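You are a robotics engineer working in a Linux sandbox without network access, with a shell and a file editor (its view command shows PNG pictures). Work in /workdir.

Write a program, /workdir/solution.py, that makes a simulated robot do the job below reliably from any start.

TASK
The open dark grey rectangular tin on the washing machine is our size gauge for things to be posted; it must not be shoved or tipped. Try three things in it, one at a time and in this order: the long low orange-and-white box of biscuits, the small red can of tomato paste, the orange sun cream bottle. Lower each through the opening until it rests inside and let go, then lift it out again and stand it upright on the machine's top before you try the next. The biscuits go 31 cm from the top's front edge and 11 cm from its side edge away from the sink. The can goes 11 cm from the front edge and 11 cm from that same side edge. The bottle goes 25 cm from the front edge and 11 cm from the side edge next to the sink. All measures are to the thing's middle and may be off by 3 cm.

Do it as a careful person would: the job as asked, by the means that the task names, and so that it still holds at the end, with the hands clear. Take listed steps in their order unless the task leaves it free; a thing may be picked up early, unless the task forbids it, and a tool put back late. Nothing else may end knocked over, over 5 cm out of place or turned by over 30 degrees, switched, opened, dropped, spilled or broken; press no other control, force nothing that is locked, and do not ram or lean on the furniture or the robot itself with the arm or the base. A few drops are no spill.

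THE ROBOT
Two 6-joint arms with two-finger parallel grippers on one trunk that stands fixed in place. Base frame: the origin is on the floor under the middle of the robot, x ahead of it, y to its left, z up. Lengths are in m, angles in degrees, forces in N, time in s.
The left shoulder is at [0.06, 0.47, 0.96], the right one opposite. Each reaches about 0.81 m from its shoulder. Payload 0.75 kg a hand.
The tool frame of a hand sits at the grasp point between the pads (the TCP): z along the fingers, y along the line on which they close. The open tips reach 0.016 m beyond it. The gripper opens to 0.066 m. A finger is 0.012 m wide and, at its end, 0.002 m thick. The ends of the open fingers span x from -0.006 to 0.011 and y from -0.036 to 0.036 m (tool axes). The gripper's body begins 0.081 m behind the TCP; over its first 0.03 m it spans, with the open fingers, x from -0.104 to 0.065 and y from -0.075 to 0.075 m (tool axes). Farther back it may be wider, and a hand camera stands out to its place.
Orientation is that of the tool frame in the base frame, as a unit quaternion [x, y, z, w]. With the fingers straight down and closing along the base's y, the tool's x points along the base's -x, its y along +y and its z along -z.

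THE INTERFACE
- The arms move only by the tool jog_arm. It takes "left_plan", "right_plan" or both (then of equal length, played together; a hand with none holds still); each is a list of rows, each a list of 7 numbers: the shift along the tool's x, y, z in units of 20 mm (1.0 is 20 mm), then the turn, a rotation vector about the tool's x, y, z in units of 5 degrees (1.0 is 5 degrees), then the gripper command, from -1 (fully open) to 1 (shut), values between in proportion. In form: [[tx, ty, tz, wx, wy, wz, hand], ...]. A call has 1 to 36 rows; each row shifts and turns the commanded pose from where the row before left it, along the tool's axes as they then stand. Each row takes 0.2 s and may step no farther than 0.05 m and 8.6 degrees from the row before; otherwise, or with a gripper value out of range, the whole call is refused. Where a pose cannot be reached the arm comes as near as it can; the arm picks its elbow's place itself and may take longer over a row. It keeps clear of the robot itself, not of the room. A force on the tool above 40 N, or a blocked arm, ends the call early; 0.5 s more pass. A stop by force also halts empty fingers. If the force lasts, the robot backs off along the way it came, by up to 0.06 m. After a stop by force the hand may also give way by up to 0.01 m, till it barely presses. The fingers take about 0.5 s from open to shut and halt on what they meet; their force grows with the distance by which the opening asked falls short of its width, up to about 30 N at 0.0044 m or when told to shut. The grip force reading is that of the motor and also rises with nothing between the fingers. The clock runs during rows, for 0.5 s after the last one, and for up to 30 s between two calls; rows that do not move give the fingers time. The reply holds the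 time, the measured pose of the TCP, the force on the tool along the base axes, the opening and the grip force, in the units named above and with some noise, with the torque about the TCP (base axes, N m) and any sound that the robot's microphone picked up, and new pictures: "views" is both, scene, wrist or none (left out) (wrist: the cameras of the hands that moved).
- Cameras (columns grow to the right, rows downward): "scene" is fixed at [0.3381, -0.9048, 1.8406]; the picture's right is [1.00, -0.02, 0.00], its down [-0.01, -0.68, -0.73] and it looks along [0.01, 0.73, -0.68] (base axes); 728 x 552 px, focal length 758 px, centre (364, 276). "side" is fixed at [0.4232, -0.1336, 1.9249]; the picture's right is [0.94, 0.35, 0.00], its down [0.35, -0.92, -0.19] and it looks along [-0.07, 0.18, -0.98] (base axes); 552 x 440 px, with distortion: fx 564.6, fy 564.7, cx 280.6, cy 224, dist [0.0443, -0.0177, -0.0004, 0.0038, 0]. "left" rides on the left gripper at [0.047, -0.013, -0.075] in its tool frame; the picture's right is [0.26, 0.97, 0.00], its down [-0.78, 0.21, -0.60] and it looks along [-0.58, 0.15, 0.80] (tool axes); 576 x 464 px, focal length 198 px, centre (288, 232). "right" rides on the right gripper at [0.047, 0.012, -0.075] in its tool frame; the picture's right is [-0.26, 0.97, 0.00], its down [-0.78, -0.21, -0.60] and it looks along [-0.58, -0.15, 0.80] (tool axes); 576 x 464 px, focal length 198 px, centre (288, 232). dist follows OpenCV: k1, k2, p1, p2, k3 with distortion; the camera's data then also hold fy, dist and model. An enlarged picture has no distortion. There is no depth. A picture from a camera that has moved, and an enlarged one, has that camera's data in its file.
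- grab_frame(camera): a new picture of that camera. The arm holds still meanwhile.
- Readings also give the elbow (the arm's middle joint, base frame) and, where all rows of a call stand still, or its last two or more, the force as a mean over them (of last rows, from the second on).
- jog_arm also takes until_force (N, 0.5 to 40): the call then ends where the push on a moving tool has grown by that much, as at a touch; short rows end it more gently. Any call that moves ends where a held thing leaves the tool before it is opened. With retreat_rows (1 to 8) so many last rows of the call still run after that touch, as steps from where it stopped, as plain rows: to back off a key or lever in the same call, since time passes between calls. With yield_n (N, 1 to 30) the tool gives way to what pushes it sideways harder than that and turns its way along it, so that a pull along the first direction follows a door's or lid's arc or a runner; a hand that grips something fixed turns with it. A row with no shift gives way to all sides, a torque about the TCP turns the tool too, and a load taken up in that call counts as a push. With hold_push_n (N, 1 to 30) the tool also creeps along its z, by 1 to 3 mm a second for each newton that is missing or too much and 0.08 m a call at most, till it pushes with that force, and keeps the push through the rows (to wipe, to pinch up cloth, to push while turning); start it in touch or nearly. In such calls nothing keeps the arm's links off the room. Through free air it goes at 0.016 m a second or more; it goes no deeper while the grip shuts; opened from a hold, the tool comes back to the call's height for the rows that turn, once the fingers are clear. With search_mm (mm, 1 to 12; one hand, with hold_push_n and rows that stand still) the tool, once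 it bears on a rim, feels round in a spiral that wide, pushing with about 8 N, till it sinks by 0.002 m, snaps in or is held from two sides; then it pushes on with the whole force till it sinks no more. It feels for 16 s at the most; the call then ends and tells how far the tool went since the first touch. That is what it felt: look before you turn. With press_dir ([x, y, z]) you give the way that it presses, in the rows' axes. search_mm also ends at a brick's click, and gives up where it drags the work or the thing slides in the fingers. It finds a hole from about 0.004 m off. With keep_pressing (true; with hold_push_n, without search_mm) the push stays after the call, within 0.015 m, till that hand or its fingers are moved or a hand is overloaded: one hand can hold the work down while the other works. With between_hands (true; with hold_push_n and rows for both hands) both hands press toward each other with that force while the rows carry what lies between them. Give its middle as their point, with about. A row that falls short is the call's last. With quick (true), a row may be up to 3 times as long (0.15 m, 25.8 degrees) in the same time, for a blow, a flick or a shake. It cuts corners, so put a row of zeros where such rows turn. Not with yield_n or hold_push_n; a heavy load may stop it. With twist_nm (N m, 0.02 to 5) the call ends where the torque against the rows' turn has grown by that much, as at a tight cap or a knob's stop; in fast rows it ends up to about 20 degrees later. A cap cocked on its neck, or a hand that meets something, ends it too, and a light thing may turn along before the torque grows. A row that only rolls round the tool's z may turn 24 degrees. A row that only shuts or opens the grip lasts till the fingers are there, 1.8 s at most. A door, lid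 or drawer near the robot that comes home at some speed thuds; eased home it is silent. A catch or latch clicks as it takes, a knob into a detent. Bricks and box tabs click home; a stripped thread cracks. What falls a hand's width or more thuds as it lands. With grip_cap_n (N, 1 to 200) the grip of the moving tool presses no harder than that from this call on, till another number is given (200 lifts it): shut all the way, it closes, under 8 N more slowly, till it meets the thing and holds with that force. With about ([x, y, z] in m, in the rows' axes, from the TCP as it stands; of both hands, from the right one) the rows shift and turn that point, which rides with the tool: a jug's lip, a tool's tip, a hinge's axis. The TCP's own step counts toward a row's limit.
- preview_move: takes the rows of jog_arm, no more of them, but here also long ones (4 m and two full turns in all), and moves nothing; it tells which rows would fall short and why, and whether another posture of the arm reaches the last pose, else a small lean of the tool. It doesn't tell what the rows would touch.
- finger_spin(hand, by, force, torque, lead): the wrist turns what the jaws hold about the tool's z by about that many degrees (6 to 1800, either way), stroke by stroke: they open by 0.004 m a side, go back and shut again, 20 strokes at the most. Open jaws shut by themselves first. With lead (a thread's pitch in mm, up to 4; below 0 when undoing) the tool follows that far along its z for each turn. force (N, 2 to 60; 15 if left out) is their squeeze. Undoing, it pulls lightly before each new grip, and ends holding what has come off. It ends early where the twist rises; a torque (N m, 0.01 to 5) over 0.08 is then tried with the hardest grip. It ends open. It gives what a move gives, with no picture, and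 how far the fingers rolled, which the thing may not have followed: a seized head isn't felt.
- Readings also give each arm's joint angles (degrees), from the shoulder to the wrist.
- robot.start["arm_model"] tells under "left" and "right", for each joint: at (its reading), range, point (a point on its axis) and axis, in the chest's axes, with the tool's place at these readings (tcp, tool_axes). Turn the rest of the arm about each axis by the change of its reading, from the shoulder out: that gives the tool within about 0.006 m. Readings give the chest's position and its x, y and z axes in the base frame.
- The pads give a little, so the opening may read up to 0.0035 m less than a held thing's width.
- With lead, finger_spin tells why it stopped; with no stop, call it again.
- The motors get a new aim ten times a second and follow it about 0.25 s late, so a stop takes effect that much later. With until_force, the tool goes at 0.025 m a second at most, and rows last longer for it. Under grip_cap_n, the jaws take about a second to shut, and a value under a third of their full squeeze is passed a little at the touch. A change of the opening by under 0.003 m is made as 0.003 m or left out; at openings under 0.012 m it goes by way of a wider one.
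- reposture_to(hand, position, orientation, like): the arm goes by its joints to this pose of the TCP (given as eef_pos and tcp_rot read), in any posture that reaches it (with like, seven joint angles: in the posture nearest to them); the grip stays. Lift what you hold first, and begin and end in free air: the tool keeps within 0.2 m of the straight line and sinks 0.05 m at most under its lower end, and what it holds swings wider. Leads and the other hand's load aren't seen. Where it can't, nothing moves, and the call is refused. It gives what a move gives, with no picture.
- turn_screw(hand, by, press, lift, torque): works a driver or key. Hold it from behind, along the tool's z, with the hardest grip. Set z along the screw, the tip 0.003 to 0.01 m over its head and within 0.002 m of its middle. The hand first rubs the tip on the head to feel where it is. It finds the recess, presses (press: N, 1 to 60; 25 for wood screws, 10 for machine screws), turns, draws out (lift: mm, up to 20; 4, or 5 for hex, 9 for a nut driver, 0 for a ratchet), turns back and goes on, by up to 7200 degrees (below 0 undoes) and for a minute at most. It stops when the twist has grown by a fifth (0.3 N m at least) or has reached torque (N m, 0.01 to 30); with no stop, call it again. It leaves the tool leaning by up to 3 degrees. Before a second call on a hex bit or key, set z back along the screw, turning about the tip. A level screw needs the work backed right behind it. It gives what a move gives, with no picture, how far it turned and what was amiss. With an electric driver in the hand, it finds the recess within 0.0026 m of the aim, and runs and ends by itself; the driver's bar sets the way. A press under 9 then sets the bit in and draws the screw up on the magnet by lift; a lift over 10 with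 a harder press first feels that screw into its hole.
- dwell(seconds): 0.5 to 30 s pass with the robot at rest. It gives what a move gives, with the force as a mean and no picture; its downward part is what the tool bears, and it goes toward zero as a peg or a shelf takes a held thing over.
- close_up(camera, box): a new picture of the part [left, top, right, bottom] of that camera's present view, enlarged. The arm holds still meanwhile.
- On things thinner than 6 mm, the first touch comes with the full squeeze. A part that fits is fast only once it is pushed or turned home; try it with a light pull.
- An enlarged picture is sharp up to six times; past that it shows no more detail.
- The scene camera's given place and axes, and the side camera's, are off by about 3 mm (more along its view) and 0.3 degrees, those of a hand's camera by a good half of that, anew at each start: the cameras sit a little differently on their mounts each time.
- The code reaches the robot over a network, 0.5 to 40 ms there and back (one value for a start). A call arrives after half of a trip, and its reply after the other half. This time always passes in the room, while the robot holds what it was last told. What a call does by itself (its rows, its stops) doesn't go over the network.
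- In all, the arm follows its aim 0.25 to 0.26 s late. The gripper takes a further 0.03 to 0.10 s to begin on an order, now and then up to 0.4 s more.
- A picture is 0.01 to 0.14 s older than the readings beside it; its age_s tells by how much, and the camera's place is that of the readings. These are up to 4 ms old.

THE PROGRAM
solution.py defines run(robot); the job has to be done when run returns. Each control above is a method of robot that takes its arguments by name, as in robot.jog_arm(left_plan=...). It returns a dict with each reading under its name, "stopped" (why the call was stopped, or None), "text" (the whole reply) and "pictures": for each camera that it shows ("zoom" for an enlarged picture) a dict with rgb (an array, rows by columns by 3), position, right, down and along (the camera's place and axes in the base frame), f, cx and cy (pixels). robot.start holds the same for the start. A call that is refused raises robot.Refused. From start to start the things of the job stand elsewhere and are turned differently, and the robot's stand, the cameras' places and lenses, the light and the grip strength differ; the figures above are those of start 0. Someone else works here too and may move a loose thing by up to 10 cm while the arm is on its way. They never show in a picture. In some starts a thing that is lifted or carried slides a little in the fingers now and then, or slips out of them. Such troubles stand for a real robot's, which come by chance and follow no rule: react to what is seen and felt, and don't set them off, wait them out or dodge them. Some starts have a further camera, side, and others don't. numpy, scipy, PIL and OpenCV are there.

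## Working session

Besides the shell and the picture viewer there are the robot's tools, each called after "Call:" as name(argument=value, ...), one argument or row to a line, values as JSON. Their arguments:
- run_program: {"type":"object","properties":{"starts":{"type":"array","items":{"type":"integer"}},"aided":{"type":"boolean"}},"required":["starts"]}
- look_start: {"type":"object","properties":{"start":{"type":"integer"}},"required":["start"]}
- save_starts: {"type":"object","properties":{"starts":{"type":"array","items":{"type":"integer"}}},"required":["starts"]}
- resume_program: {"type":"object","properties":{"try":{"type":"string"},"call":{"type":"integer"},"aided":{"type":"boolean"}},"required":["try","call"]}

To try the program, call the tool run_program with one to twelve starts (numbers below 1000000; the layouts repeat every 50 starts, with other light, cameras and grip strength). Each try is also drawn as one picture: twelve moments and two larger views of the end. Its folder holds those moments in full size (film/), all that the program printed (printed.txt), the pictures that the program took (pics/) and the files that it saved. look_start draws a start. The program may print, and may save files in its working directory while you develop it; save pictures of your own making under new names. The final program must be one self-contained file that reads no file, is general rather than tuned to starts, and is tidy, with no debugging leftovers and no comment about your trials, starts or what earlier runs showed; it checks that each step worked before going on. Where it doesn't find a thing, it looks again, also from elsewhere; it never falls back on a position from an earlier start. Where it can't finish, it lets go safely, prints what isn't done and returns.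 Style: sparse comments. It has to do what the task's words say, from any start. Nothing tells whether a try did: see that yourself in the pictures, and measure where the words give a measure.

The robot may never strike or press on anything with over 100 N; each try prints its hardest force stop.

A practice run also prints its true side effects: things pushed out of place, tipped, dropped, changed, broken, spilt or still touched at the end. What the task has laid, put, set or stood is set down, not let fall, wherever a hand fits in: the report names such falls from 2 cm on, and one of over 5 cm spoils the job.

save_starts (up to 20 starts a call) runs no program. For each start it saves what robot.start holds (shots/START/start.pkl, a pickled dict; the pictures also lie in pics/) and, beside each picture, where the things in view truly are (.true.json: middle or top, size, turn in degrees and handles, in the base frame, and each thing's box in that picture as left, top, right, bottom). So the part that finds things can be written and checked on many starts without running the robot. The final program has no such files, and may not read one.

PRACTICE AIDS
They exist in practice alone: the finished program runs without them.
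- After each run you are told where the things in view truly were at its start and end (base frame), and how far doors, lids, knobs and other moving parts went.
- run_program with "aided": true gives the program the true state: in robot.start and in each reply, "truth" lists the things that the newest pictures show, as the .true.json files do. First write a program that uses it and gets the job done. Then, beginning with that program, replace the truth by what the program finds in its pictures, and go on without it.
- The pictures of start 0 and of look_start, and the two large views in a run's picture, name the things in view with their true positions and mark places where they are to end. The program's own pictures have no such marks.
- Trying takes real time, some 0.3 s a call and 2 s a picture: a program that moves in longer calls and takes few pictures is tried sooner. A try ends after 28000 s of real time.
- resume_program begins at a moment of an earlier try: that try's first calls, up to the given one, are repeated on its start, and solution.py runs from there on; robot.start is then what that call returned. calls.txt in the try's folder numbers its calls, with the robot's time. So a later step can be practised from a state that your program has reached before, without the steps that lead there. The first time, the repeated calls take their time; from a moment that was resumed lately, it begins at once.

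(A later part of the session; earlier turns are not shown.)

Call:
run_program(
  starts=[30,28,13,2,14,7],
  aided=true,
)

```text
start 30: the program ran to its end; ended at 1335 s after 1189 calls; force stops 6, the hardest at 40 N; side effects: sun cream was dropped, not set down; tomato paste tin was dropped, not set down; picture: runs/022_start30/film.png
truly, at the start (base frame, m): box of biscuits middle [0.423, 0.244, 0.857], turned -90.0 degrees; dark box top [0.493, 0.02, 0.824], turned 164.0 degrees; washer top top [0.554, 0.024, 0.82], turned -180.0 degrees; tin middle [0.602, -0.12, 0.855], turned -140.0 degrees; sun cream bottle middle [0.37, -0.192, 0.895], turned 118.0 degrees; biscuit tin middle [0.493, 0.02, 0.87], turned 164.0 degrees; washing machine programme dial middle [0.298, 0.01, 0.724], turned to 0.0 degrees (shut 0.0, open 315.0); washing machine cold wash key middle [0.308, -0.107, 0.695], slid to -0.0 (shut 0.0, open 0.003); washing machine no-spin key middle [0.308, -0.144, 0.695], slid to -0.0 (shut 0.0, open 0.003); washing machine start key middle [0.308, -0.179, 0.695], slid to -0.0 (shut 0.0, open 0.003); washing machine soap drawer middle [0.373, 0.202, 0.714], slid to 0.0 (shut 0.0, open 0.15); washing machine power key middle [0.308, -0.216, 0.695], slid to -0.0 (shut 0.0, open 0.003)
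truly, at the end (base frame, m): box of biscuits middle [0.423, 0.244, 0.857], turned -90.0 degrees; dark box top [0.51, 0.04, 0.824], turned 165.0 degrees; washer top top [0.554, 0.024, 0.82], turned -180.0 degrees; tin middle [0.372, -0.063, 0.855], turned 64.0 degrees; sun cream bottle middle [0.563, -0.157, 0.895], turned 137.0 degrees
truly, parts that move: washing machine programme dial turns from 0 (shut) to 315 (open) degrees: 0 at the start, 0 to 0 on the way, 0 at the end; washing machine cold wash key slides from 0 (shut) to 3 (open) mm: -0 at the start, -0 to -0 on the way, -0 at the end; washing machine no-spin key slides from 0 (shut) to 3 (open) mm: -0 at the start, -0 to -0 on the way, -0 at the end; washing machine start key slides from 0 (shut) to 3 (open) mm: -0 at the start, -0 to -0 on the way, -0 at the end; washing machine soap drawer slides from 0 (shut) to 150 (open) mm: 0 at the start, 0 to 0 on the way, 0 at the end; washing machine power key slides from 0 (shut) to 3 (open) mm: -0 at the start, -0 to -0 on the way, -0 at the end; drinking water tap lever turns from 0 (shut) to 80 (open) degrees: 0 at the start, 0 to 0 on the way, 0 at the end; washer water valve turns from 0 (shut) to 90 (open) degrees: 90 at the start, 90 to 90 on the way, 90 at the end
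Starting afresh with the can: the can slipped out of the fingers.
Starting afresh with the can: the can slipped out of the fingers.
Starting afresh with the can: no safe way to take the can.
Starting afresh with the can: no safe way to take the can.
Starting afresh with the can: no safe way to take the can.
Starting afresh with the bottle: the bottle slipped out of the fingers.
Starting afresh with the bottle: the bottle slipped out of the fingers.
[np.False_, True]

start 28: the program ran to its end; ended at 1306 s after 1333 calls; force stops 1, the hardest at 40 N; side effects: none; picture: runs/022_start28/film.png
truly, at the start (base frame, m): box of biscuits middle [0.553, 0.229, 0.857], turned -90.0 degrees; dark box top [0.396, 0.105, 0.824], turned -40.0 degrees; washer top top [0.554, 0.074, 0.82], turned 180.0 degrees; tin middle [0.569, -0.064, 0.855], turned -76.0 degrees; sun cream bottle middle [0.5, -0.188, 0.895], turned 17.0 degrees; biscuit tin middle [0.396, 0.105, 0.87], turned -40.0 degrees; washing machine programme dial middle [0.298, 0.059, 0.724], turned to 0.0 degrees (shut 0.0, open 315.0); washing machine soap drawer middle [0.373, 0.252, 0.714], slid to 0.0 (shut 0.0, open 0.15); washing machine cold wash key middle [0.308, -0.058, 0.695], slid to -0.0 (shut 0.0, open 0.003); washing machine no-spin key middle [0.308, -0.094, 0.695], slid to -0.0 (shut 0.0, open 0.003); washing machine start key middle [0.308, -0.13, 0.695], slid to -0.0 (shut 0.0, open 0.003); washing machine power key middle [0.308, -0.166, 0.695], slid to -0.0 (shut 0.0, open 0.003)
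truly, at the end (base frame, m): box of biscuits middle [0.571, 0.231, 0.857], turned -75.0 degrees; dark box top [0.385, 0.113, 0.824], turned -47.0 degrees; washer top top [0.554, 0.074, 0.82], turned 180.0 degrees; tin middle [0.421, 0.253, 0.855], turned -70.0 degrees; sun cream bottle middle [0.567, -0.103, 0.895], turned -39.0 degrees; biscuit tin middle [0.385, 0.113, 0.87], turned -47.0 degrees
truly, parts that move: washing machine programme dial turns from 0 (shut) to 315 (open) degrees: 0 at the start, 0 to 0 on the way, 0 at the end; washing machine soap drawer slides from 0 (shut) to 150 (open) mm: 0 at the start, 0 to 0 on the way, 0 at the end; washing machine cold wash key slides from 0 (shut) to 3 (open) mm: -0 at the start, -0 to -0 on the way, -0 at the end; washing machine no-spin key slides from 0 (shut) to 3 (open) mm: -0 at the start, -0 to -0 on the way, -0 at the end; washing machine start key slides from 0 (shut) to 3 (open) mm: -0 at the start, -0 to -0 on the way, -0 at the end; washing machine power key slides from 0 (shut) to 3 (open) mm: -0 at the start, -0 to -0 on the way, -0 at the end; drinking water tap lever turns from 0 (shut) to 80 (open) degrees: 0 at the start, 0 to 0 on the way, 0 at the end; washing machine door turns from 0 (shut) to 125 (open) degrees: 0 at the start, 0 to 0 on the way, 0 at the end
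Starting afresh with the can: the can slipped out of the fingers.
Starting afresh with the can: the can slipped out of the fingers.
Starting afresh with the bottle: the bottle slipped out of the fingers.
Starting afresh with the bottle: the bottle slipped out of the fingers.
Starting afresh with the bottle: the fingers didn't close on the bottle.
Starting afresh with the bottle: things stand otherwise than planned for.
Trying again: the left hand met something 0.012 m early.
[True, True]

start 13: the program ran to its end; ended at 1376 s after 1323 calls; force stops 4, the hardest at 40 N; side effects: none; picture: runs/022_start13/film.png
truly, at the start (base frame, m): box of biscuits middle [0.463, 0.288, 0.857], turned -90.0 degrees; dark box top [0.509, 0.038, 0.824], turned -22.0 degrees; washer top top [0.504, 0.074, 0.82], turned 180.0 degrees; tin middle [0.57, -0.1, 0.855], turned -21.0 degrees; sun cream bottle middle [0.288, -0.117, 0.895], turned -54.0 degrees; biscuit tin middle [0.509, 0.038, 0.87], turned -22.0 degrees; washing machine soap drawer middle [0.323, 0.252, 0.714], slid to 0.0 (shut 0.0, open 0.15); washing machine programme dial middle [0.248, 0.059, 0.724], turned to 0.0 degrees (shut 0.0, open 315.0); washing machine power key middle [0.258, -0.166, 0.695], slid to -0.0 (shut 0.0, open 0.003)
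truly, at the end (base frame, m): box of biscuits middle [0.463, 0.288, 0.857], turned -90.0 degrees; dark box top [0.525, 0.034, 0.824], turned -21.0 degrees; washer top top [0.504, 0.074, 0.82], turned 180.0 degrees; tin middle [0.375, 0.253, 0.855], turned 1.0 degrees; sun cream bottle middle [0.512, -0.106, 0.895], turned 134.0 degrees
truly, parts that move: washing machine soap drawer slides from 0 (shut) to 150 (open) mm: 0 at the start, 0 to 0 on the way, 0 at the end; washing machine programme dial turns from 0 (shut) to 315 (open) degrees: 0 at the start, 0 to 0 on the way, 0 at the end; washing machine power key slides from 0 (shut) to 3 (open) mm: -0 at the start, -0 to -0 on the way, -0 at the end; drinking water tap lever turns from 0 (shut) to 80 (open) degrees: 0 at the start, 0 to 0 on the way, 0 at the end; washing machine door turns from 0 (shut) to 125 (open) degrees: 0 at the start, 0 to 0 on the way, 0 at the end; washing machine start key slides from 0 (shut) to 3 (open) mm: -0 at the start, -0 to -0 on the way, -0 at the end
Starting afresh with the can: things stand otherwise than planned for.
Starting afresh with the can: the can slipped out of the fingers.
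Starting afresh with the can: the can slipped out of the fingers.
Starting afresh with the bottle: the bottle slipped out of the fingers.
Starting afresh with the bottle: the bottle slipped out of the fingers.
[True, True]

start 2: the program ran to its end; ended at 1545 s after 1526 calls; force stops 10, the hardest at 40 N; side effects: none; picture: runs/022_start2/film.png
truly, at the start (base frame, m): box of biscuits middle [0.466, 0.253, 0.857], turned -90.0 degrees; dark box top [0.489, -0.011, 0.824], turned 97.0 degrees; washer top top [0.504, 0.024, 0.82], turned 180.0 degrees; tin middle [0.545, -0.165, 0.855], turned 95.0 degrees; sun cream bottle middle [0.385, -0.181, 0.895], turned 127.0 degrees; biscuit tin middle [0.489, -0.011, 0.87], turned 97.0 degrees; washing machine programme dial middle [0.248, 0.009, 0.724], turned to 0.0 degrees (shut 0.0, open 315.0); washing machine cold wash key middle [0.258, -0.108, 0.695], slid to -0.0 (shut 0.0, open 0.003); washing machine no-spin key middle [0.258, -0.144, 0.695], slid to -0.0 (shut 0.0, open 0.003); washing machine start key middle [0.258, -0.18, 0.695], slid to -0.0 (shut 0.0, open 0.003); washing machine power key middle [0.258, -0.216, 0.695], slid to -0.0 (shut 0.0, open 0.003); washing machine soap drawer middle [0.323, 0.202, 0.714], slid to 0.0 (shut 0.0, open 0.15)
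truly, at the end (base frame, m): box of biscuits middle [0.466, 0.253, 0.857], turned -90.0 degrees; dark box top [0.497, -0.008, 0.824], turned 94.0 degrees; washer top top [0.504, 0.024, 0.82], turned 180.0 degrees; tin middle [0.374, 0.208, 0.855], turned 21.0 degrees; sun cream bottle middle [0.512, -0.152, 0.895], turned 151.0 degrees
truly, parts that move: washing machine programme dial turns from 0 (shut) to 315 (open) degrees: 0 at the start, 0 to 0 on the way, 0 at the end; washing machine cold wash key slides from 0 (shut) to 3 (open) mm: -0 at the start, -0 to -0 on the way, -0 at the end; washing machine no-spin key slides from 0 (shut) to 3 (open) mm: -0 at the start, -0 to -0 on the way, -0 at the end; washing machine start key slides from 0 (shut) to 3 (open) mm: -0 at the start, -0 to -0 on the way, -0 at the end; washing machine power key slides from 0 (shut) to 3 (open) mm: -0 at the start, -0 to -0 on the way, -0 at the end; washing machine soap drawer slides from 0 (shut) to 150 (open) mm: 0 at the start, 0 to 0 on the way, 0 at the end; drinking water tap lever turns from 0 (shut) to 80 (open) degrees: 0 at the start, 0 to 0 on the way, 0 at the end; washing machine door turns from 0 (shut) to 125 (open) degrees: 0 at the start, 0 to 0 on the way, 0 at the end
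Starting afresh with the can: the can slipped out of the fingers.
Starting afresh with the can: the right hand met something 0.009 m early.
Starting afresh with the can: the right hand met something 0.006 m early.
Starting afresh with the can: the right hand met something 0.009 m early.
Starting afresh with the can: the can slipped out of the fingers.
Starting afresh with the can: the can slipped out of the fingers.
Starting afresh with the bottle: the bottle slipped out of the fingers.
Starting afresh with the bottle: the bottle slipped out of the fingers.
[True, True]

start 14: the program ran to its end; ended at 1161 s after 1066 calls; force stops 0; side effects: dark box was pushed out of place; picture: runs/022_start14/film.png
truly, at the start (base frame, m): box of biscuits middle [0.368, 0.269, 0.857], turned -90.0 degrees; dark box top [0.446, 0.073, 0.824], turned 152.0 degrees; washer top top [0.504, 0.074, 0.82], turned 180.0 degrees; tin middle [0.493, -0.093, 0.855], turned -13.0 degrees; sun cream bottle middle [0.322, -0.133, 0.895], turned 27.0 degrees; biscuit tin middle [0.446, 0.073, 0.87], turned 152.0 degrees; washing machine soap drawer middle [0.323, 0.252, 0.714], slid to 0.0 (shut 0.0, open 0.15); washing machine programme dial middle [0.248, 0.059, 0.724], turned to 0.0 degrees (shut 0.0, open 315.0); washing machine no-spin key middle [0.258, -0.094, 0.695], slid to -0.0 (shut 0.0, open 0.003); washing machine cold wash key middle [0.258, -0.058, 0.695], slid to -0.0 (shut 0.0, open 0.003); washing machine start key middle [0.258, -0.13, 0.695], slid to -0.0 (shut 0.0, open 0.003); washing machine power key middle [0.258, -0.166, 0.695], slid to -0.0 (shut 0.0, open 0.003); box of cocoa middle [0.649, 0.07, 0.877], turned 180.0 degrees
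truly, at the end (base frame, m): box of biscuits middle [0.368, 0.269, 0.857], turned -90.0 degrees; dark box top [0.422, 0.12, 0.824], turned -172.0 degrees; washer top top [0.504, 0.074, 0.82], turned 180.0 degrees; tin middle [0.42, 0.117, 0.859], turned -80.0 degrees; sun cream bottle middle [0.513, -0.104, 0.895], turned 48.0 degrees; biscuit tin middle [0.422, 0.12, 0.87], turned -172.0 degrees
truly, parts that move: washing machine soap drawer slides from 0 (shut) to 150 (open) mm: 0 at the start, 0 to 0 on the way, 0 at the end; washing machine programme dial turns from 0 (shut) to 315 (open) degrees: 0 at the start, 0 to 0 on the way, 0 at the end; washing machine no-spin key slides from 0 (shut) to 3 (open) mm: -0 at the start, -0 to -0 on the way, -0 at the end; washing machine cold wash key slides from 0 (shut) to 3 (open) mm: -0 at the start, -0 to -0 on the way, -0 at the end; washing machine start key slides from 0 (shut) to 3 (open) mm: -0 at the start, -0 to -0 on the way, -0 at the end; washing machine power key slides from 0 (shut) to 3 (open) mm: -0 at the start, -0 to -0 on the way, -0 at the end; drinking water tap lever turns from 0 (shut) to 80 (open) degrees: 0 at the start, 0 to 0 on the way, 0 at the end; washer water valve turns from 0 (shut) to 90 (open) degrees: 90 at the start, 90 to 90 on the way, 90 at the end
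Starting afresh with the can: the can slipped out of the fingers.
Starting afresh with the can: the can slipped out of the fingers.
Starting afresh with the can: the can isn't where it was led.
Starting afresh with the can: things stand otherwise than planned for.
Starting afresh with the can: no safe way to take the can.
Starting afresh with the can: no safe way to take the can.
Starting afresh with the can: no safe way to take the can.
Starting afresh with the bottle: the bottle slipped out of the fingers.
Starting afresh with the bottle: the bottle slipped out of the fingers.
[np.False_, True]

start 7: the program ran to its end; ended at 1402 s after 1271 calls; force stops 9, the hardest at 40 N; side effects: dark box was dropped, not set down; picture: runs/022_start7/film.png
truly, at the start (base frame, m): box of biscuits middle [0.421, 0.337, 0.857], turned -90.0 degrees; dark box top [0.532, 0.115, 0.824], turned 19.0 degrees; washer top top [0.504, 0.125, 0.82], turned -180.0 degrees; tin middle [0.609, -0.113, 0.855], turned 74.0 degrees; sun cream bottle middle [0.301, -0.143, 0.895], turned -49.0 degrees; biscuit tin middle [0.532, 0.115, 0.87], turned 19.0 degrees; washing machine programme dial middle [0.248, 0.11, 0.724], turned to 0.0 degrees (shut 0.0, open 315.0); washing machine soap drawer middle [0.323, 0.302, 0.714], slid to 0.0 (shut 0.0, open 0.15); washing machine no-spin key middle [0.258, -0.043, 0.695], slid to -0.0 (shut 0.0, open 0.003); washing machine start key middle [0.258, -0.079, 0.695], slid to -0.0 (shut 0.0, open 0.003); washing machine cold wash key middle [0.258, -0.007, 0.695], slid to -0.0 (shut 0.0, open 0.003); washing machine power key middle [0.258, -0.115, 0.695], slid to -0.0 (shut 0.0, open 0.003); drinking water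 tap lever middle [0.535, -0.37, 0.926], turned to 0.0 degrees (shut 0.0, open 80.0)
truly, at the end (base frame, m): box of biscuits middle [0.421, 0.337, 0.857], turned -90.0 degrees; dark box top [0.511, 0.125, 0.824], turned 5.0 degrees; washer top top [0.504, 0.125, 0.82], turned -180.0 degrees; tin middle [0.466, 0.145, 0.85], turned 105.0 degrees; sun cream bottle middle [0.513, -0.055, 0.895], turned 105.0 degrees
truly, parts that move: washing machine programme dial turns from 0 (shut) to 315 (open) degrees: 0 at the start, 0 to 0 on the way, 0 at the end; washing machine soap drawer slides from 0 (shut) to 150 (open) mm: 0 at the start, 0 to 0 on the way, 0 at the end; washing machine no-spin key slides from 0 (shut) to 3 (open) mm: -0 at the start, -0 to -0 on the way, -0 at the end; washing machine start key slides from 0 (shut) to 3 (open) mm: -0 at the start, -0 to -0 on the way, -0 at the end; washing machine cold wash key slides from 0 (shut) to 3 (open) mm: -0 at the start, -0 to -0 on the way, -0 at the end; washing machine power key slides from 0 (shut) to 3 (open) mm: -0 at the start, -0 to -0 on the way, -0 at the end; drinking water tap lever turns from 0 (shut) to 80 (open) degrees: 0 at the start, 0 to 0 on the way, 0 at the end; washer water valve turns from 0 (shut) to 90 (open) degrees: 90 at the start, 90 to 90 on the way, 90 at the end
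Starting afresh with the can: things stand otherwise than planned for.
Starting afresh with the can: the can slipped out of the fingers.
Starting afresh with the can: the left hand met something 0.015 m early.
Starting afresh with the can: things stand otherwise than planned for.
Starting afresh with the can: the left hand met something -0.002 m early.
Starting afresh with the can: the left hand met something 0.008 m early.
Starting afresh with the can: the left hand met something 0.008 m early.
Starting afresh with the can: the left hand met something 0.010 m early.
Starting afresh with the can: the left hand met something 0.004 m early.
Starting afresh with the can: the left hand met something 0.008 m early.
Starting afresh with the can: the left hand met something 0.007 m early.
Starting afresh with the can: the left hand met something 0.013 m early.
Starting afresh with the can: the left hand met something 0.006 m early.
Starting afresh with the can: the left hand met something 0.009 m early.
Starting afresh with the can: the left hand met something 0.005 m early.
Starting afresh with the can: the left hand met something 0.013 m early.
Starting afresh with the can: the left hand met something 0.019 m early.
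Starting afresh with the can: the left hand met something 0.009 m early.
Starting afresh with the bottle: the bottle slipped out of the fingers.
Starting afresh with the bottle: the left hand met something 0.003 m early.
Starting afresh with the bottle: the left hand met something 0.012 m early.
Starting afresh with the bottle: the bottle slipped out of the fingers.
[False, True]
```

```bash
cd /workdir; python3 summ.py 022 2>&1 | cut -c1-200 | grep -v "^SAY c[0-9]* Starting afresh.*slipped" | head -150
```

```text
== 022_start13 stops 3 lean err [2.6 2.5 1.9] xy 4.9 can>hR2 can>hR4 can>tL7 ! can>sL14 can>sL16 can>lL52 can>hL5 can>tL8 ! can>sL18 can>lL36 can>hL5 can>tL11 can>gL10 bot>tL3 ! bot>sL14 bot>lL48 bot>
SAY c23 Starting afresh with the can: things stand otherwise than planned for. (look 3)
!! call 136 None ['heard: thud']
SAY let fall can from about 112 mm at [0.4955, 0.0325, 1.004] (look 17)
   tin moved by look 18: ([0.515, 0.035, 0.87], -22.0)
   FALLEN can in tin frame [-37.2 -11.4 -19. ] axis [-100.     0.3   -0. ] true tilt 90 cpu 9
   FALLEN can in tin frame [-29.5   3.1 -19. ] axis [-89.4  44.9   0. ] true tilt 90 cpu 10
   FALLEN can in tin frame [-13.1  10.  -18.9] axis [-9.5 99.5 -0. ] true tilt 90 cpu 10
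   FALLEN can in tin frame [ 222.3 -155.6  -23. ] axis [81.6 57.9  0. ] true tilt 90 cpu 4
SAY let fall can from about 66 mm at [0.505, 0.0294, 0.9551] (look 53)
   tin moved by look 54: ([0.524, 0.029, 0.87], -21.0)
   FALLEN can in tin frame [-29.8  24.9 -19. ] axis [-98.8  15.5  -0. ] true tilt 90 cpu 9
   tin moved by look 61: ([0.525, 0.031, 0.87], -21.0)
   FALLEN can in tin frame [-20.5  12.5 -19. ] axis [-26.3  96.5   0. ] true tilt 90 cpu 10
   FALLEN can in tin frame [192.6 -65.9 -23. ] axis [-10.4  99.5   0.1] true tilt 90 cpu 4
SAY let fall bottle from about 69 mm at [0.5209, 0.0284, 0.9927] (look 103)
   tin moved by look 104: ([0.523, 0.035, 0.87], -21.0)
   FALLEN bottle in tin frame [  1.1   0.8 -22.7] axis [ 86.6 -50.1  -0.1] true tilt 90 cpu 10
   FALLEN bottle in tin frame [ -5.4   5.5 -22.8] axis [ 93.9 -34.3   0. ] true tilt 90 cpu 9
   tin moved by look 115: ([0.525, 0.034, 0.87], -21.0)
   FALLEN bottle in tin frame [152.3 -69.3 -26.9] axis [88.9 45.8  0.3] true tilt 90 cpu 1
!! call 1124 None ['heard: thud']
SAY let fall bottle from about 130 mm at [0.5565, 0.0231, 1.06] (look 125)
SAY c1319 [True, True] (look 149)
== 022_start14 stops 0 lean err [3.2 1.5 1.3] xy 5.8 can>hR1 can>tL3 ! can>sL11 can>lL7 can>hL5 can>tL2 ! can>sL21 can>lL42 can>lL20 can>hL6 can>tL1 can>gL1582 can>gL1580 can>gL1584 bot>tL12 ! bot>tL1
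!! call 122 None ['heard: thud']
SAY let fall can from about 131 mm at [0.4424, 0.0775, 1.0087] (look 15)
   tin moved by look 16: ([0.452, 0.071, 0.87], 152.0)
   FALLEN can in tin frame [-28.8  19.4 -19. ] axis [-94.9  31.4   0. ] true tilt 90 cpu 11
   FALLEN can in tin frame [  3.3  -1.5 -19. ] axis [ -1.1 100.   -0.1] true tilt 90 cpu 9
   FALLEN can in tin frame [  90.4 -176.8  -22.9] axis [-56.1 -82.8   0.2] true tilt 90 cpu 2
!! call 389 None ['heard: thud']
SAY let fall can from about 131 mm at [0.4489, 0.074, 1.0098] (look 45)
   tin moved by look 46: ([0.462, 0.067, 0.87], 153.0)
   FALLEN can in tin frame [-38.4  25.8 -19. ] axis [-99.4 -10.5   0. ] true tilt 90 cpu 10
   tin moved by look 52: ([0.458, 0.076, 0.87], 153.0)
   tin moved by look 53: ([0.423, 0.119, 0.87], -174.0)
SAY c482 Starting afresh with the can: the can isn't where it was led. (look 53)
   FALLEN can in tin frame [ 24.1  62.4 -19. ] axis [ 84.5 -53.5  -0. ] true tilt 90 cpu 6
SAY c489 Starting afresh with the can: things stand otherwise than planned for. (look 54)
   FALLEN can in tin frame [-37.   -1.5 -19. ] axis [53.3 84.6 -0. ] true tilt 90 cpu 8
   FALLEN can in tin frame [ 74.4 133.9 -23. ] axis [87.3 48.9 -0. ] true tilt 90 cpu 2
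SAY c708 Starting afresh with the can: no safe way to take the can. (look 81)
SAY c724 Starting afresh with the can: no safe way to take the can. (look 84)
SAY c741 Starting afresh with the can: no safe way to take the can. (look 87)
!! call 809 None ['heard: thud']
SAY let fall bottle from about 110 mm at [0.4754, 0.1446, 1.0399] (look 96)
   tin moved by look 97: ([0.422, 0.12, 0.87], -172.0)
!! call 868 None ['heard: thud']
SAY let fall bottle from about 114 mm at [0.4715, 0.1492, 1.0423] (look 103)
SAY c1060 [np.False_, True] (look 126)
== 022_start2 stops 10 lean err [3.3 3.1 2. ] xy 3.5 can>tR6 ! can>sL18 can>sR16 can>lR76 can>lR78 can>lR84 can>sR14 can>lR58 can>lL27 can>hL5 can>tR7 ! can>sR24 can>lL44 can>hL5 can>tR7 can>hR5 can>g
!! call 61 None ['heard: thud']
SAY let fall can from about 109 mm at [0.4798, -0.036, 0.9954] (look 8)
   tin moved by look 9: ([0.5, -0.009, 0.87], 98.0)
   FALLEN can in tin frame [ 25.8 -14.3 -19. ] axis [ 84.5 -53.5  -0. ] true tilt 90 cpu 11
   tin moved by look 15: ([0.496, -0.021, 0.87], 98.0)
   tin moved by look 16: ([0.496, -0.019, 0.87], 91.0)
   FALLEN can in tin frame [  2.4 -13.  -19. ] axis [ 82.6 -56.4   0. ] true tilt 90 cpu 11
   FALLEN can in tin frame [  4.2   9.9 -19. ] axis [ 68.  -73.3  -0. ] true tilt 90 cpu 9
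SAY c231 Starting afresh with the can: the right hand met something 0.009 m early. (look 24)
   FALLEN can in tin frame [  5.4  10.3 -19.1] axis [ 74.5 -66.7  -0. ] true tilt 90 cpu 9
SAY c263 Starting afresh with the can: the right hand met something 0.006 m early. (look 27)
   FALLEN can in tin frame [  5.3  10.  -19. ] axis [ 78.  -62.5  -0. ] true tilt 90 cpu 9
   tin moved by look 28: ([0.497, -0.019, 0.87], 93.0)
SAY c296 Starting afresh with the can: the right hand met something 0.009 m early. (look 30)
   FALLEN can in tin frame [  5.4  10.  -18.9] axis [ 79.8 -60.2   0. ] true tilt 90 cpu 11
   FALLEN can in tin frame [  9.   -1.2 -18.9] axis [ 26.1 -96.5   0.1] true tilt 90 cpu 9
   tin moved by look 40: ([0.488, -0.02, 0.87], 93.0)
   FALLEN can in tin frame [-51.5   8.7 -19. ] axis [  8.6 -99.6   0. ] true tilt 90 cpu 8
   tin moved by look 46: ([0.488, -0.023, 0.87], 94.0)
   FALLEN can in tin frame [188.2 109.  -23.1] axis [-82.2  56.9  -0. ] true tilt 90 cpu 3
!! call 612 None ['heard: thud']
SAY let fall can from about 87 mm at [0.4837, -0.0452, 0.9727] (look 65)
   tin moved by look 66: ([0.491, -0.012, 0.87], 95.0)
   FALLEN can in tin frame [ 41.7   4.5 -19. ] axis [ 93.8 -34.6  -0. ] true tilt 90 cpu 10
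   tin moved by look 72: ([0.487, -0.018, 0.87], 93.0)
   FALLEN can in tin frame [ 10.2  -4.7 -19. ] axis [ 12.9 -99.2   0. ] true tilt 90 cpu 9
   FALLEN can in tin frame [236.4 103.7 -23.2] axis [-100.     2.7    0.1] true tilt 90 cpu 4
!! call 1112 None ['heard: thud']
SAY let fall bottle from about 130 mm at [0.4818, -0.0349, 1.059] (look 123)
   tin moved by look 124: ([0.492, -0.014, 0.87], 94.0)
   FALLEN bottle in tin frame [ 41.5 -24.1  22.7] axis [ 59.5 -32.5  73.5] true tilt 43 cpu 5
!! call 1258 None ['heard: thud']
SAY let fall bottle from about 113 mm at [0.4949, -0.026, 1.0415] (look 141)
   tin moved by look 142: ([0.497, -0.009, 0.87], 94.0)
   FALLEN bottle in tin frame [ 43.1 -24.7  23.9] axis [ 56.4 -30.9  76.6] true tilt 40 cpu 4
SAY c1522 [True, True] (look 173)
== 022_start28 stops 1 lean err [3.1 2.4 1.9] xy 5.7 can>hR4 can>tL3 ! can>sL19 can>lL7 can>hL5 can>tL1 ! can>lL10 can>hL5 can>tL1 can>gL2 bot>tR4 ! bot>tL2 bot>gR4 ! bot>hL8 bot>hL8 bot>sL10 bot>sL8 
SAY let fall can from about 71 mm at [0.3904, 0.1013, 0.9477] (look 16)
   tin moved by look 17: ([0.393, 0.11, 0.87], -40.0)
   FALLEN can in tin frame [ 37.2 -28.  -19. ] axis [99.7 -7.1 -0. ] true tilt 90 cpu 9
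   tin moved by look 24: ([0.392, 0.108, 0.87], -41.0)
   FALLEN can in tin frame [ -5.   -8.7 -19.1] axis [  4.6 -99.9   0. ] true tilt 90 cpu 8
   FALLEN can in tin frame [  73.5 -138.6  -23.2] axis [ 66.5 -74.6  -0.1] true tilt 90 cpu 2
SAY let fall can from about 90 mm at [0.3883, 0.1056, 0.9589] (look 47)
   tin moved by look 48: ([0.396, 0.113, 0.87], -42.0)
   FALLEN can in tin frame [  8.1 -12.8 -19. ] axis [ 26.2 -96.5  -0. ] true tilt 90 cpu 8
   FALLEN can in tin frame [  81.4 -125.8  -23.2] axis [ 59.8 -80.2  -0.1] true tilt 90 cpu 2
!! call 775 None ['heard: thud']
SAY let fall bottle from about 126 mm at [0.3912, 0.1064, 1.0495] (look 91)
SAY let fall bottle from about 78 mm at [0.3942, 0.1142, 1.0035] (look 109)
   tin moved by look 110: ([0.396, 0.117, 0.87], -41.0)
   FALLEN bottle in tin frame [ 43.  -22.1  25.2] axis [ 54.2 -33.5  77. ] true tilt 41 cpu 5
SAY c976 Starting afresh with the bottle: the fingers didn't close on the bottle. (look 115)
   FALLEN bottle in tin frame [ 42.6 -24.   24.6] axis [ 56.3 -35.5  74.6] true tilt 90 cpu 4
   tin moved by look 116: ([0.397, 0.12, 0.87], -43.0)
SAY c987 Starting afresh with the bottle: things stand otherwise than planned for. (look 116)
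   FALLEN bottle in tin frame [  9.8   0.4 -23. ] axis [ 84.1 -54.2   0.1] true tilt 90 cpu 8
   FALLEN bottle in tin frame [  4.6   1.4 -23.2] axis [ 97.2 -23.4   0.1] true tilt 90 cpu 8
   FALLEN bottle in tin frame [  1.9   3.3 -23.4] axis [99.6 -9.4  0.1] true tilt 90 cpu 9
   FALLEN bottle in tin frame [ -0.3  -0.8 -23.5] axis [100.   -0.5   0.1] true tilt 90 cpu 7
   tin moved by look 138: ([0.39, 0.117, 0.87], -46.0)
   tin moved by look 140: ([0.385, 0.113, 0.87], -47.0)
   FALLEN bottle in tin frame [ -26.9 -125.6  -27.4] axis [ 89.9 -43.8   0.2] true tilt 90 cpu 2
SAY c1277 Trying again: the left hand met something 0.012 m early. (look 146)
SAY c1327 [True, True] (look 152)
== 022_start30 stops 5 lean err [3.9 3.1 2.4] xy 5.8 can>tR14 ! can>sL23 can>lL17 can>hL6 can>tL9 ! can>sL12 can>lL30 can>hL6 can>tL10 can>gL1584 can>gL1595 can>hL10 can>gL1582 bot>tR4 ! bot>lL23 bot>
!! call 55 None ['heard: thud']
SAY let fall can from about 136 mm at [0.4792, 0.0078, 1.019] (look 7)
   tin moved by look 8: ([0.502, 0.031, 0.87], 163.0)
   FALLEN can in tin frame [-36.1 -11.4 -19. ] axis [-90.1 -43.3  -0. ] true tilt 90 cpu 11
   FALLEN can in tin frame [-20.4  -0.5 -19. ] axis [-11.  -99.4  -0. ] true tilt 90 cpu 8
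   FALLEN can in tin frame [  35.3 -173.5  -23.3] axis [-38.4 -92.3  -0.1] true tilt 90 cpu 3
SAY let fall can from about 63 mm at [0.4946, 0.0336, 0.9425] (look 38)
   tin moved by look 39: ([0.504, 0.031, 0.87], 163.0)
   FALLEN can in tin frame [-35.7   1.4 -19.1] axis [-99.9  -3.7   0.2] true tilt 90 cpu 10
   tin moved by look 46: ([0.504, 0.033, 0.87], 164.0)
   FALLEN can in tin frame [-13.7   8.8 -19. ] axis [ -5.9 -99.8  -0.3] true tilt 90 cpu 8
   FALLEN can in tin frame [  36.6 -174.1  -23.9] axis [-30.7 -95.2  -0.3] true tilt 90 cpu 3
SAY c659 Starting afresh with the can: no safe way to take the can. (look 73)
SAY c678 Starting afresh with the can: no safe way to take the can. (look 76)
SAY c777 Starting afresh with the can: no safe way to take the can. (look 88)
!! call 837 None ['heard: thud']
SAY let fall bottle from about 125 mm at [0.4974, 0.0144, 1.0524] (look 96)
   tin moved by look 97: ([0.51, 0.04, 0.87], 165.0)
   FALLEN bottle in tin frame [-32.5  -3.   15.6] axis [-53.6 -58.7  60.7] true tilt 52 cpu 10
   FALLEN bottle in tin frame [ -62.9 -149.1  -27.1] axis [ 47.5 -88.   -0.1] true tilt 90 cpu 1
!! call 982 None ['heard: thud']
SAY let fall bottle from about 130 mm at [0.5542, 0.0386, 1.0524] (look 113)
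SAY c1185 [np.False_, True] (look 137)
== 022_start7 stops 8 lean err [3.8 3.4 3. ] xy 6.3 can>hR5 can>tL2 can>tL2 ! can>sL16 can>lL52 can>lL60 can>lL66 can>lL52 can>lL55 can>lL51 can>lL51 can>lL53 can>lL48 can>lL60 can>lL51 can>lL47 can>l
SAY c99 Starting afresh with the can: things stand otherwise than planned for. (look 12)
SAY let fall can from about 63 mm at [0.5225, 0.1162, 0.942] (look 18)
   tin moved by look 19: ([0.528, 0.112, 0.87], 19.0)
   FALLEN can in tin frame [-40.4  -6.2 -19.1] axis [-93.5 -35.5   0. ] true tilt 90 cpu 9
   tin moved by look 26: ([0.523, 0.122, 0.87], 21.0)
   FALLEN can in tin frame [-25.9 -16.4 -19.1] axis [86.5 50.2 -0.1] true tilt 90 cpu 9
SAY c259 Starting afresh with the can: the left hand met something 0.015 m early. (look 29)
   FALLEN can in tin frame [-28.  -16.9 -19. ] axis [88.4 46.8 -0.1] true tilt 91 cpu 8
```

```bash
cd /workdir; awk '/shift left cost 2[01]/{f=1} /isn.t where/{f=0} f' runs/022_start14/log.txt | grep -v "^ *clear" | cut -c1-200 | awk 'NR==1 || NR>22' | sed 's/ str [0-9.]*//; s/ q [0-9. ]*tau [-0-9. ]*P/ P/; s/| top[^|]*//; s/| bis[^|]*//'
```

```text
PLAN c408 t445 can shift left cost 21.4 pitch 91 level 5 lean 16
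    c436 t493.4 l n1 tcp [492.9  33.  880.4] lag [ 0.5 -0.  10.9 -0.4 -0.3  0.1] w 45.6 gf 1 F 24 P 12
    c437 t494.1 l n1 tcp [494.4  31.6 879.7] lag [ 1.7 -1.6 14.9 -0.9 -0.8  0.2] w 46.2 gf 2 F 11 P 20
    c438 t494.8 l n1 tcp [494.2  31.9 879.7] lag [ 2.2 -1.2  7.9 -0.6 -0.6  0.1] w 45.9 gf 2 F 27 P 4
  crept to -1.0 (-4.0) in 6, off [ 0.9 -1.3  0.  -0.4 -0.4  0.1]
  slide [-30.3  35.7   1.9  17.4  -2.3  -0.7]
    c439 t495.7 l n1 tcp [493.1  32.2 878.8] lag [ 3.5 -3.6  9.4 -1.4 -0.5  0.4] w 47.0 gf 4 F 29 P 6
    c440 t496.4 l n1 tcp [489.2  35.2 878.9] lag [ 3.6 -6.  10.9 -2.  -0.9  0.3] w 47.0 gf 5 F 28 P 4
    c441 t497.1 l n1 tcp [484.7  39.5 878.7] lag [ 2.7 -7.7 13.  -2.2 -0.9  0.1] w 47.3 gf 5 F 30 P 8
    c442 t497.9 l n1 tcp [481.4  43.6 878.7] lag [ 2.2 -9.3 13.4 -2.3 -0.8  0.2] w 47.3 gf 5 F 30 P 8
    c443 t498.6 l n1 tcp [478.3  50.1 878.9] lag [ 1.9 -8.6 13.8 -2.3 -1.1  0. ] w 47.3 gf 5 F 29 P 10
    c444 t499.3 l n1 tcp [475.4  53.8 878.8] lag [ 2.1 -8.8 13.2 -2.4 -1.3  0.1] w 47.5 gf 6 F 29 P 6
    c445 t500.0 l n1 tcp [472.9  59.  878.7] lag [ 2.9 -7.8 14.5 -2.3 -0.9  0.2] w 47.5 gf 6 F 25 P 11
    c446 t500.9 l n1 tcp [468.2  64.1 878.9] lag [ 2.2 -5.9 13.7 -1.8 -1.4 -0.2] w 47.5 gf 6 F 7 P 11
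    c447 t501.6 l n1 tcp [465.1  68.8 879.1] lag [ 2.1 -3.7 12.9 -1.7 -0.9  0.1] w 47.5 gf 6 F 22 P 9
    c448 t502.3 l n1 tcp [464.5  68.8 879.3] lag [ 2.3 -2.9 13.1 -1.4 -0.9  0.2] w 47.5 gf 6 F 15 P 8
    c449 t503.0 l n1 tcp [464.4  68.6 879.3] lag [ 2.7 -2.2 13.5 -1.2 -1.1  0.2] w 47.5 gf 6 F 11 P 13
  slid, off [ 0.5  1.1 -2.3  0.3 -0.1  0.1]
   truth [('can', [0.458, 0.07, 0.851], 69.0, 90), ('bottle', [0.322, -0.133, 0.895], 27.0, 0), ('tin', [0.458, 0.076, 0.87], 153.0, 0)]
LOOK 52 c455 t504.0 cpu 1.5 left [-1.3  0.3  2.1 -0.7 -1.4 -0.1] 10/0.50  | tin 6/0.48 e(-70 37 0 0.3d) | can 2/0.90 e(-1 0 -0) | bot 9/0.75 e(-1 1 0) | coc 
  slide [-72.   50.    0.2  -0.8   1.5  85.2]
    c456 t506.9 l n1 tcp [461.3  70.7 881.1] lag [ 4.1 -2.7 11.4 -1.2 -1.3 -0.5] w 47.8 gf 6 F 30 P 13
    c457 t507.6 l n1 tcp [456.5  75.1 881.1] lag [ 4.5 -1.8  9.7 -0.7 -1.  -0.3] w 47.8 gf 6 F 30 P 10
    c458 t508.3 l n1 tcp [452.2  78.6 881. ] lag [ 5.4 -1.   9.1 -0.8 -1.2 -0.3] w 48.1 gf 7 F 28 P 9
    c459 t509.0 l n1 tcp [447.1  81.9 881.1] lag [ 5.8 -0.3  9.5 -0.7 -0.9 -0.3] w 47.8 gf 7 F 29 P 9
    c460 t509.8 l n1 tcp [442.4  84.6 881.1] lag [ 6.3 -0.3  9.4 -0.6 -0.8 -0.3] w 47.8 gf 7 F 28 P 10
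    c461 t510.5 l n1 tcp [437.4  87.8 880.9] lag [ 6.5 -0.2  8.5 -0.7 -0.9 -0.1] w 48.1 gf 7 F 26 P 10
    c462 t511.2 l n1 tcp [430.9  91.2 880.9] lag [ 5.1 -0.   7.9 -0.6 -1.  -0.3] w 47.8 gf 7 F 24 P 8
    c463 t511.9 l n1 tcp [428.2  94.4 881.1] lag [ 6.3  0.   8.7 -0.5 -1.2 -0.8] w 47.8 gf 7 F 26 P 9
    c464 t512.6 l n1 tcp [422.7  97.5 881.3] lag [ 6.2 -0.2  8.8 -0.6 -1.  -0.7] w 47.8 gf 6 F 22 P 9
    c465 t513.3 l n1 tcp [417.9 101.6 881. ] lag [ 6.4  0.4  8.6 -0.6 -1.  -1. ] w 47.5 gf 6 F 24 P 11
    c466 t514.1 l n1 tcp [413.1 105.8 881.3] lag [ 6.6  1.6  7.8 -0.7 -1.  -0.7] w 47.5 gf 7 F 22 P 7
    c467 t514.8 l n1 tcp [408.7 107.2 881.3] lag [ 7.2  0.7  8.8 -0.5 -1.  -0.9] w 47.5 gf 6 F 23 P 8
    c468 t515.5 l n1 tcp [403.5 111.3 881.5] lag [ 7.4  1.2  9.6 -0.6 -1.1 -0.9] w 47.5 gf 6 F 22 P 10
    c469 t516.2 l n1 tcp [398.6 113.7 881.5] lag [ 7.7  0.5  8.9 -0.5 -1.1 -1.1] w 47.5 gf 7 F 23 P 11
    c470 t516.9 l n1 tcp [392.  116.9 881.5] lag [ 6.4 -0.   7.9 -0.4 -1.1 -0.7] w 47.5 gf 6 F 22 P 8
    c471 t517.6 l n1 tcp [390.7 117.6 881.2] lag [ 5.7 -0.7  7.9 -0.6 -1.1 -0.9] w 47.5 gf 6 F 21 P 10
    c472 t518.3 l n1 tcp [390.4 117.8 881.2] lag [ 5.1 -1.5  7.2 -0.7 -0.9 -1.2] w 47.5 gf 6 F 20 P 8
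  slid, off [-0.7 -1.1 -0.4 -0.1  0.2 -0.5]
   truth [('can', [0.39, 0.11, 0.851], 152.0, 90), ('bottle', [0.322, -0.133, 0.895], 27.0, 0), ('tin', [0.423, 0.118, 0.87], -174.0, 0)]
  creep from 0.0 to 60.0
   !! call 475 stopped in row 2 (left hand): the held thing left the tool; the commanded pose is now the measured one []
    c475 t519.9 l n1 tcp [388.4 116.8 890.6] lag [0. 0. 0. 0. 0. 0.] w 44.8 gf 0 F 4 P -3
    c476 t520.6 l n1 tcp [388.9 116.7 896.2] lag [ -3.4   1.5 -14.7   1.2   1.3   0.2] w 44.8 gf 0 F 9 P -17
    c477 t521.5 l n1 tcp [390.  116.2 920.4] lag [ -3.5   0.1 -15.5   1.1   1.3   0.1] w 44.8 gf 0 F 8 P -15
    c478 t522.2 l n1 tcp [391.8 117.8 944.4] lag [ -2.    0.4 -15.3   1.    1.2  -0. ] w 44.8 gf 0 F 8 P -15
  crept to 63.2 (60.0) in 4, off [ 1.4 -0.1 -0.  -0.1  0.   0. ]
LOOK 53 c482 t523.2 cpu 1.5 left [ 0.8 -3.1 -1.5  0.5  0.7  0.5] 13/0.87  | tin 17/0.62 e(28 -22 0 -89.2d) | can 12/0.64 e(-0 2 0) | bot 5/0.70 e(-1 1 0) | c
```

```bash
cd /workdir; show(){ awk -v a="$2" -v n="$3" '$0~a{f=1} f&&/PLAN/{c++} c>1{exit} f' runs/$1/log.txt | grep -v "^ *clear" | awk '/creep from .* to -4/{g=1} g' | cut -c1-230 | sed 's/ str [0-9.]*//; s/ q [0-9. ]*tau [-0-9. ]*P/ P/; s/| top[^|]*//; s/| bis[^|]*//; s/| bot.*//; s/ t[0-9.]* [lr] n1//; s/(.bottle[^)]*)//' | grep -v "held thing" | awk '/creep from .* to 60/{exit} 1'; }; show 022_start2 "shift left cost 1[78]"; echo; show 022_start7 "shift left cost 1[56]"
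```

```text
  creep from 16.8 to -4.0
    c103 tcp [495.   15.2 885.8] lag [-1.7 -0.8  3.4 -0.1  0.2  0. ] w 45.0 gf 0 F 32 P 0
    c104 tcp [495.7  14.7 883.9] lag [-1.5 -1.7  5.5 -0.3 -0.1  0.1] w 45.0 gf 0 F 12 P 4
    c105 tcp [495.9  15.5 878.8] lag [-1.2 -1.8  3.6 -0.4 -0.1  0.1] w 45.7 gf 3 F 12 P 2
  crept to -3.1 (-4.0) in 3, off [ 0.3 -0.2 -0.  -0.3 -0.1  0. ]
  slide [  2.2 -31.    4.9  -4.2  -5.6   0.8]
    c106 tcp [496.9  14.3 879.4] lag [-0.4  0.6  7.5 -0.3  0.2 -0.1] w 45.3 gf 1 F 17 P 10
    c107 tcp [498.2   9.2 879.3] lag [ 1.1  1.9  7.1 -0.3  0.3  0.2] w 45.3 gf 1 F 13 P 6
    c108 tcp [499.4   3.1 879.3] lag [ 3.1  2.3  8.5 -0.5  0.1  0.5] w 45.2 gf 1 F 23 P 19
    c109 tcp [498.9  -1.5 879.7] lag [ 4.1  3.4  5.  -0.5  0.1  0.7] w 45.2 gf 0 F 21 P 11
    c110 tcp [496.5  -6.5 880.4] lag [2.5 4.5 4.5 0.1 0.3 0.5] w 44.9 gf 0 F 17 P 7
    c111 tcp [496.9 -12.8 881.2] lag [1.8 4.5 6.4 0.1 0.5 0.3] w 45.0 gf 0 F 33 P 13
    c112 tcp [497.7 -17.6 882.4] lag [ 1.9  1.6  5.6 -0.5  0.1  0. ] w 45.0 gf 1 F 5 P 7
    c113 tcp [497.7 -17.4 882.3] lag [ 1.7  0.4  6.1 -0.6 -0.1 -0.1] w 44.8 gf 0 F 6 P 4
  slid, off [-0.4 -1.9 -1.4 -0.3 -0.3 -0.3]
   truth [('can', [0.517, -0.013, 0.85], -8.0, 90), , ('tin', [0.496, -0.021, 0.87], 98.0, 0)]
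LOOK 15 c119 t161.7 cpu 1.0 left [ 0.6 -0.2 -0.4  0.2 -0.1 -0. ] 14/0.84  | tin 15/0.60 e(-6 12 0 0.2d) | can 10/0.80 e(-7 2 1) 
  slide [-15.1   0.9   0.6  14.9 -12.3 -53.7]
    c120 tcp [497.  -17.4 881.2] lag [ 1.5  0.6  4.7 -0.6  0.1  0.6] w 44.9 gf 0 F 20 P 2
    c121 tcp [496.3 -19.  881.4] lag [ 2.1 -1.   8.3 -1.   0.1  1.5] w 45.4 gf 1 F 20 P 11
    c122 tcp [494.1 -20.6 881.6] lag [ 1.8 -3.8  7.6 -1.9  0.5  2.6] w 45.9 gf 2 F 30 P 7
    c123 tcp [491.5 -18.9 882.3] lag [0. 0. 0. 0. 0. 0.] w 45.5 gf 2 F 22 P -7
    c124 tcp [491.6 -19.3 882.1] lag [ 0.8 -1.6  3.8 -0.7 -0.1  1.2] w 45.2 gf 1 F 22 P -0
    c125 tcp [491.2 -18.6 882.3] lag [ 2.3 -2.4  7.9 -1.  -0.5  1.3] w 45.9 gf 3 F 8 P 5
    c126 tcp [489.6 -17.1 882.8] lag [ 3.3 -2.  10.7 -1.5 -0.8  1.3] w 45.5 gf 2 F 13 P 5
    c127 tcp [487.3 -15.1 883.7] lag [ 3.5 -0.2 13.3 -1.2 -0.7  0.8] w 45.1 gf 0 F 33 P 10
    c128 tcp [486.  -15.4 883.9] lag [ 4.   0.7 12.9 -1.1 -0.9  1.1] w 45.0 gf 0 F 7 P 7
    c129 tcp [483.6 -16.8 883.2] lag [ 3.6  0.1 13.2 -1.  -0.8  0.8] w 45.0 gf 0 F 7 P 10
    c130 tcp [483.2 -16.4 883.3] lag [ 3.5  0.4 12.7 -0.7 -0.7  0.7] w 45.0 gf 0 F 23 P 10
    c131 tcp [484.2 -17.4 882.9] lag [ 4.6 -0.4 11.8 -0.9 -0.9  1.1] w 45.0 gf 0 F 32 P 9
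  slid, off [ 1.  -0.8  0.4 -0.2 -0.1  0.5]
   truth [('can', [0.518, -0.018, 0.851], -16.0, 90), , ('tin', [0.496, -0.019, 0.87], 91.0, 0)]

  creep from 15.2 to -4.0
    c192 tcp [503.1 101.2 887.2] lag [ 0.3  0.6 -5.7  0.3  0.7 -0.1] w 44.9 gf 0 F 19 P -5
    c193 tcp [503.7 100.5 885.5] lag [ 0.3 -0.4 -2.7  0.2  0.6 -0.2] w 44.9 gf 0 F 16 P -1
    c194 tcp [503.1 101.4 880.4] lag [-0.2 -0.4 -3.9  0.1  0.5 -0.1] w 46.0 gf 3 F 31 P 2
    c195 tcp [503.1 101.4 880.4] lag [-0.7 -0.6 -1.9  0.2  0.6 -0.1] w 46.0 gf 4 F 14 P 3
    c196 tcp [503.6 101.1 880.2] lag [-0.6 -1.1  1.8  0.1  0.5 -0.2] w 46.0 gf 3 F 28 P 14
    c197 tcp [503.5 101.2 880.4] lag [ 0.2 -0.6 -3.9 -0.   0.3 -0. ] w 46.0 gf 3 F 6 P 0
  crept to -1.5 (-4.0) in 6, off [-0.1 -0.5  0.   0.   0.1 -0. ]
  slide [24.8  7.7  1.3  1.1 -1.9  0. ]
    c198 tcp [503.5 101.3 880.4] lag [-3.3 -1.6 -0.1 -0.2  0.6 -0. ] w 46.0 gf 4 F 25 P 7
    c199 tcp [510.6 103.8 881.6] lag [0. 0. 0. 0. 0. 0.] w 45.2 gf 1 F 1 P -4
    c200 tcp [513.5 103.1 884.8] lag [-2.5 -2.1  7.2 -0.6 -0.4 -0.1] w 45.2 gf 1 F 33 P 8
    c201 tcp [519.6 105.3 884. ] lag [-3.3 -2.9  7.  -0.6 -0.5 -0.2] w 44.9 gf 0 F 34 P 4
    c202 tcp [526.6 108.2 881.5] lag [-2.4 -2.5  6.7 -0.3 -0.3 -0.2] w 45.2 gf 0 F 34 P 6
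    c203 tcp [527.7 108.7 881.5] lag [-2.5 -2.4  8.3 -0.2 -0.2 -0.4] w 45.2 gf 1 F 22 P 8
    c204 tcp [529.8 109.1 880.1] lag [-0.7 -2.2  7.5 -0.5 -0.5 -0.2] w 46.8 gf 6 F 31 P 12
  slid, off [ 1.5  0.2 -1.6 -0.2 -0.2  0.1]
   truth [('can', [0.5, 0.091, 0.85], 122.0, 90), , ('tin', [0.528, 0.112, 0.87], 19.0, 0)]
LOOK 25 c210 t267.5 cpu 0.1 left [ 0.7  0.1  0.3 -0.   0.1  0. ] 8/0.70  | tin 13/0.90 e(2 -1 0 -0.2d) | can 8/0.70 e(2 -2 1) 
  slide [-12.1  35.4   1.3   0.1   1.7  68.3]
    c211 tcp [530.8 109.4 880.9] lag [ 0.3 -3.9  7.9 -0.6 -0.7 -0.9] w 46.4 gf 4 F 34 P 7
    c212 tcp [529.3 111.3 880.6] lag [ 0.3 -5.7  8.5 -0.8 -0.9 -0.7] w 46.4 gf 4 F 34 P 6
    c213 tcp [527.9 114.4 880.4] lag [ 0.1 -7.1  9.7 -1.1 -1.  -0.9] w 46.4 gf 4 F 35 P 7
    c214 tcp [526.3 117.5 880.5] lag [-0.6 -8.3 11.  -1.2 -1.1 -1.2] w 46.4 gf 4 F 33 P 7
    c215 tcp [524.9 124.4 876.3] lag [0. 0. 0. 0. 0. 0.] w 44.9 gf 0 F 3 P -3
    c216 tcp [524.3 124.9 871.9] lag [-0.3 -0.8 -3.9  0.3  0.2 -0.3] w 44.9 gf 0 F 23 P -8
    c217 tcp [522.9 127.4 865.2] lag [ -1.2  -1.4 -13.2   0.7   0.9  -0.7] w 44.9 gf 0 F 33 P -15
    c218 tcp [521.3 130.9 865.9] lag [ -2.6  -1.3 -16.5   0.9   1.3  -0.5] w 44.9 gf 0 F 36 P -18
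    c219 tcp [521.9 133.7 869.8] lag [ -2.2  -1.5 -16.6   0.9   1.3  -0.7] w 44.9 gf 0 F 34 P -18
    c220 tcp [521.8 137.1 874.5] lag [ -1.4  -1.3 -15.9   0.8   1.2  -0.8] w 44.9 gf 0 F 31 P -18
    c221 tcp [520.6 141.3 875.7] lag [ -1.1  -0.  -15.8   0.9   1.3  -0.5] w 44.9 gf 0 F 33 P -20
    c222 tcp [519.  143.2 876.2] lag [ -1.3  -0.4 -15.6   0.8   1.1  -0.5] w 44.9 gf 0 F 32 P -18
    c223 tcp [518.5 143.5 876.5] lag [ -1.6  -1.  -15.3   0.9   0.9  -0.4] w 44.9 gf 0 F 33 P -18
    c224 tcp [517.8 146.1 877.4] lag [ -2.5   0.9 -14.2   1.    1.3  -0.5] w 44.9 gf 0 F 6 P -17
  slid, off [-0.9  1.6 -4.5  0.2  0.3 -0.3]
   truth [('can', [0.503, 0.096, 0.85], 139.0, 90), , ('tin', [0.523, 0.122, 0.87], 21.0, 0)]
```

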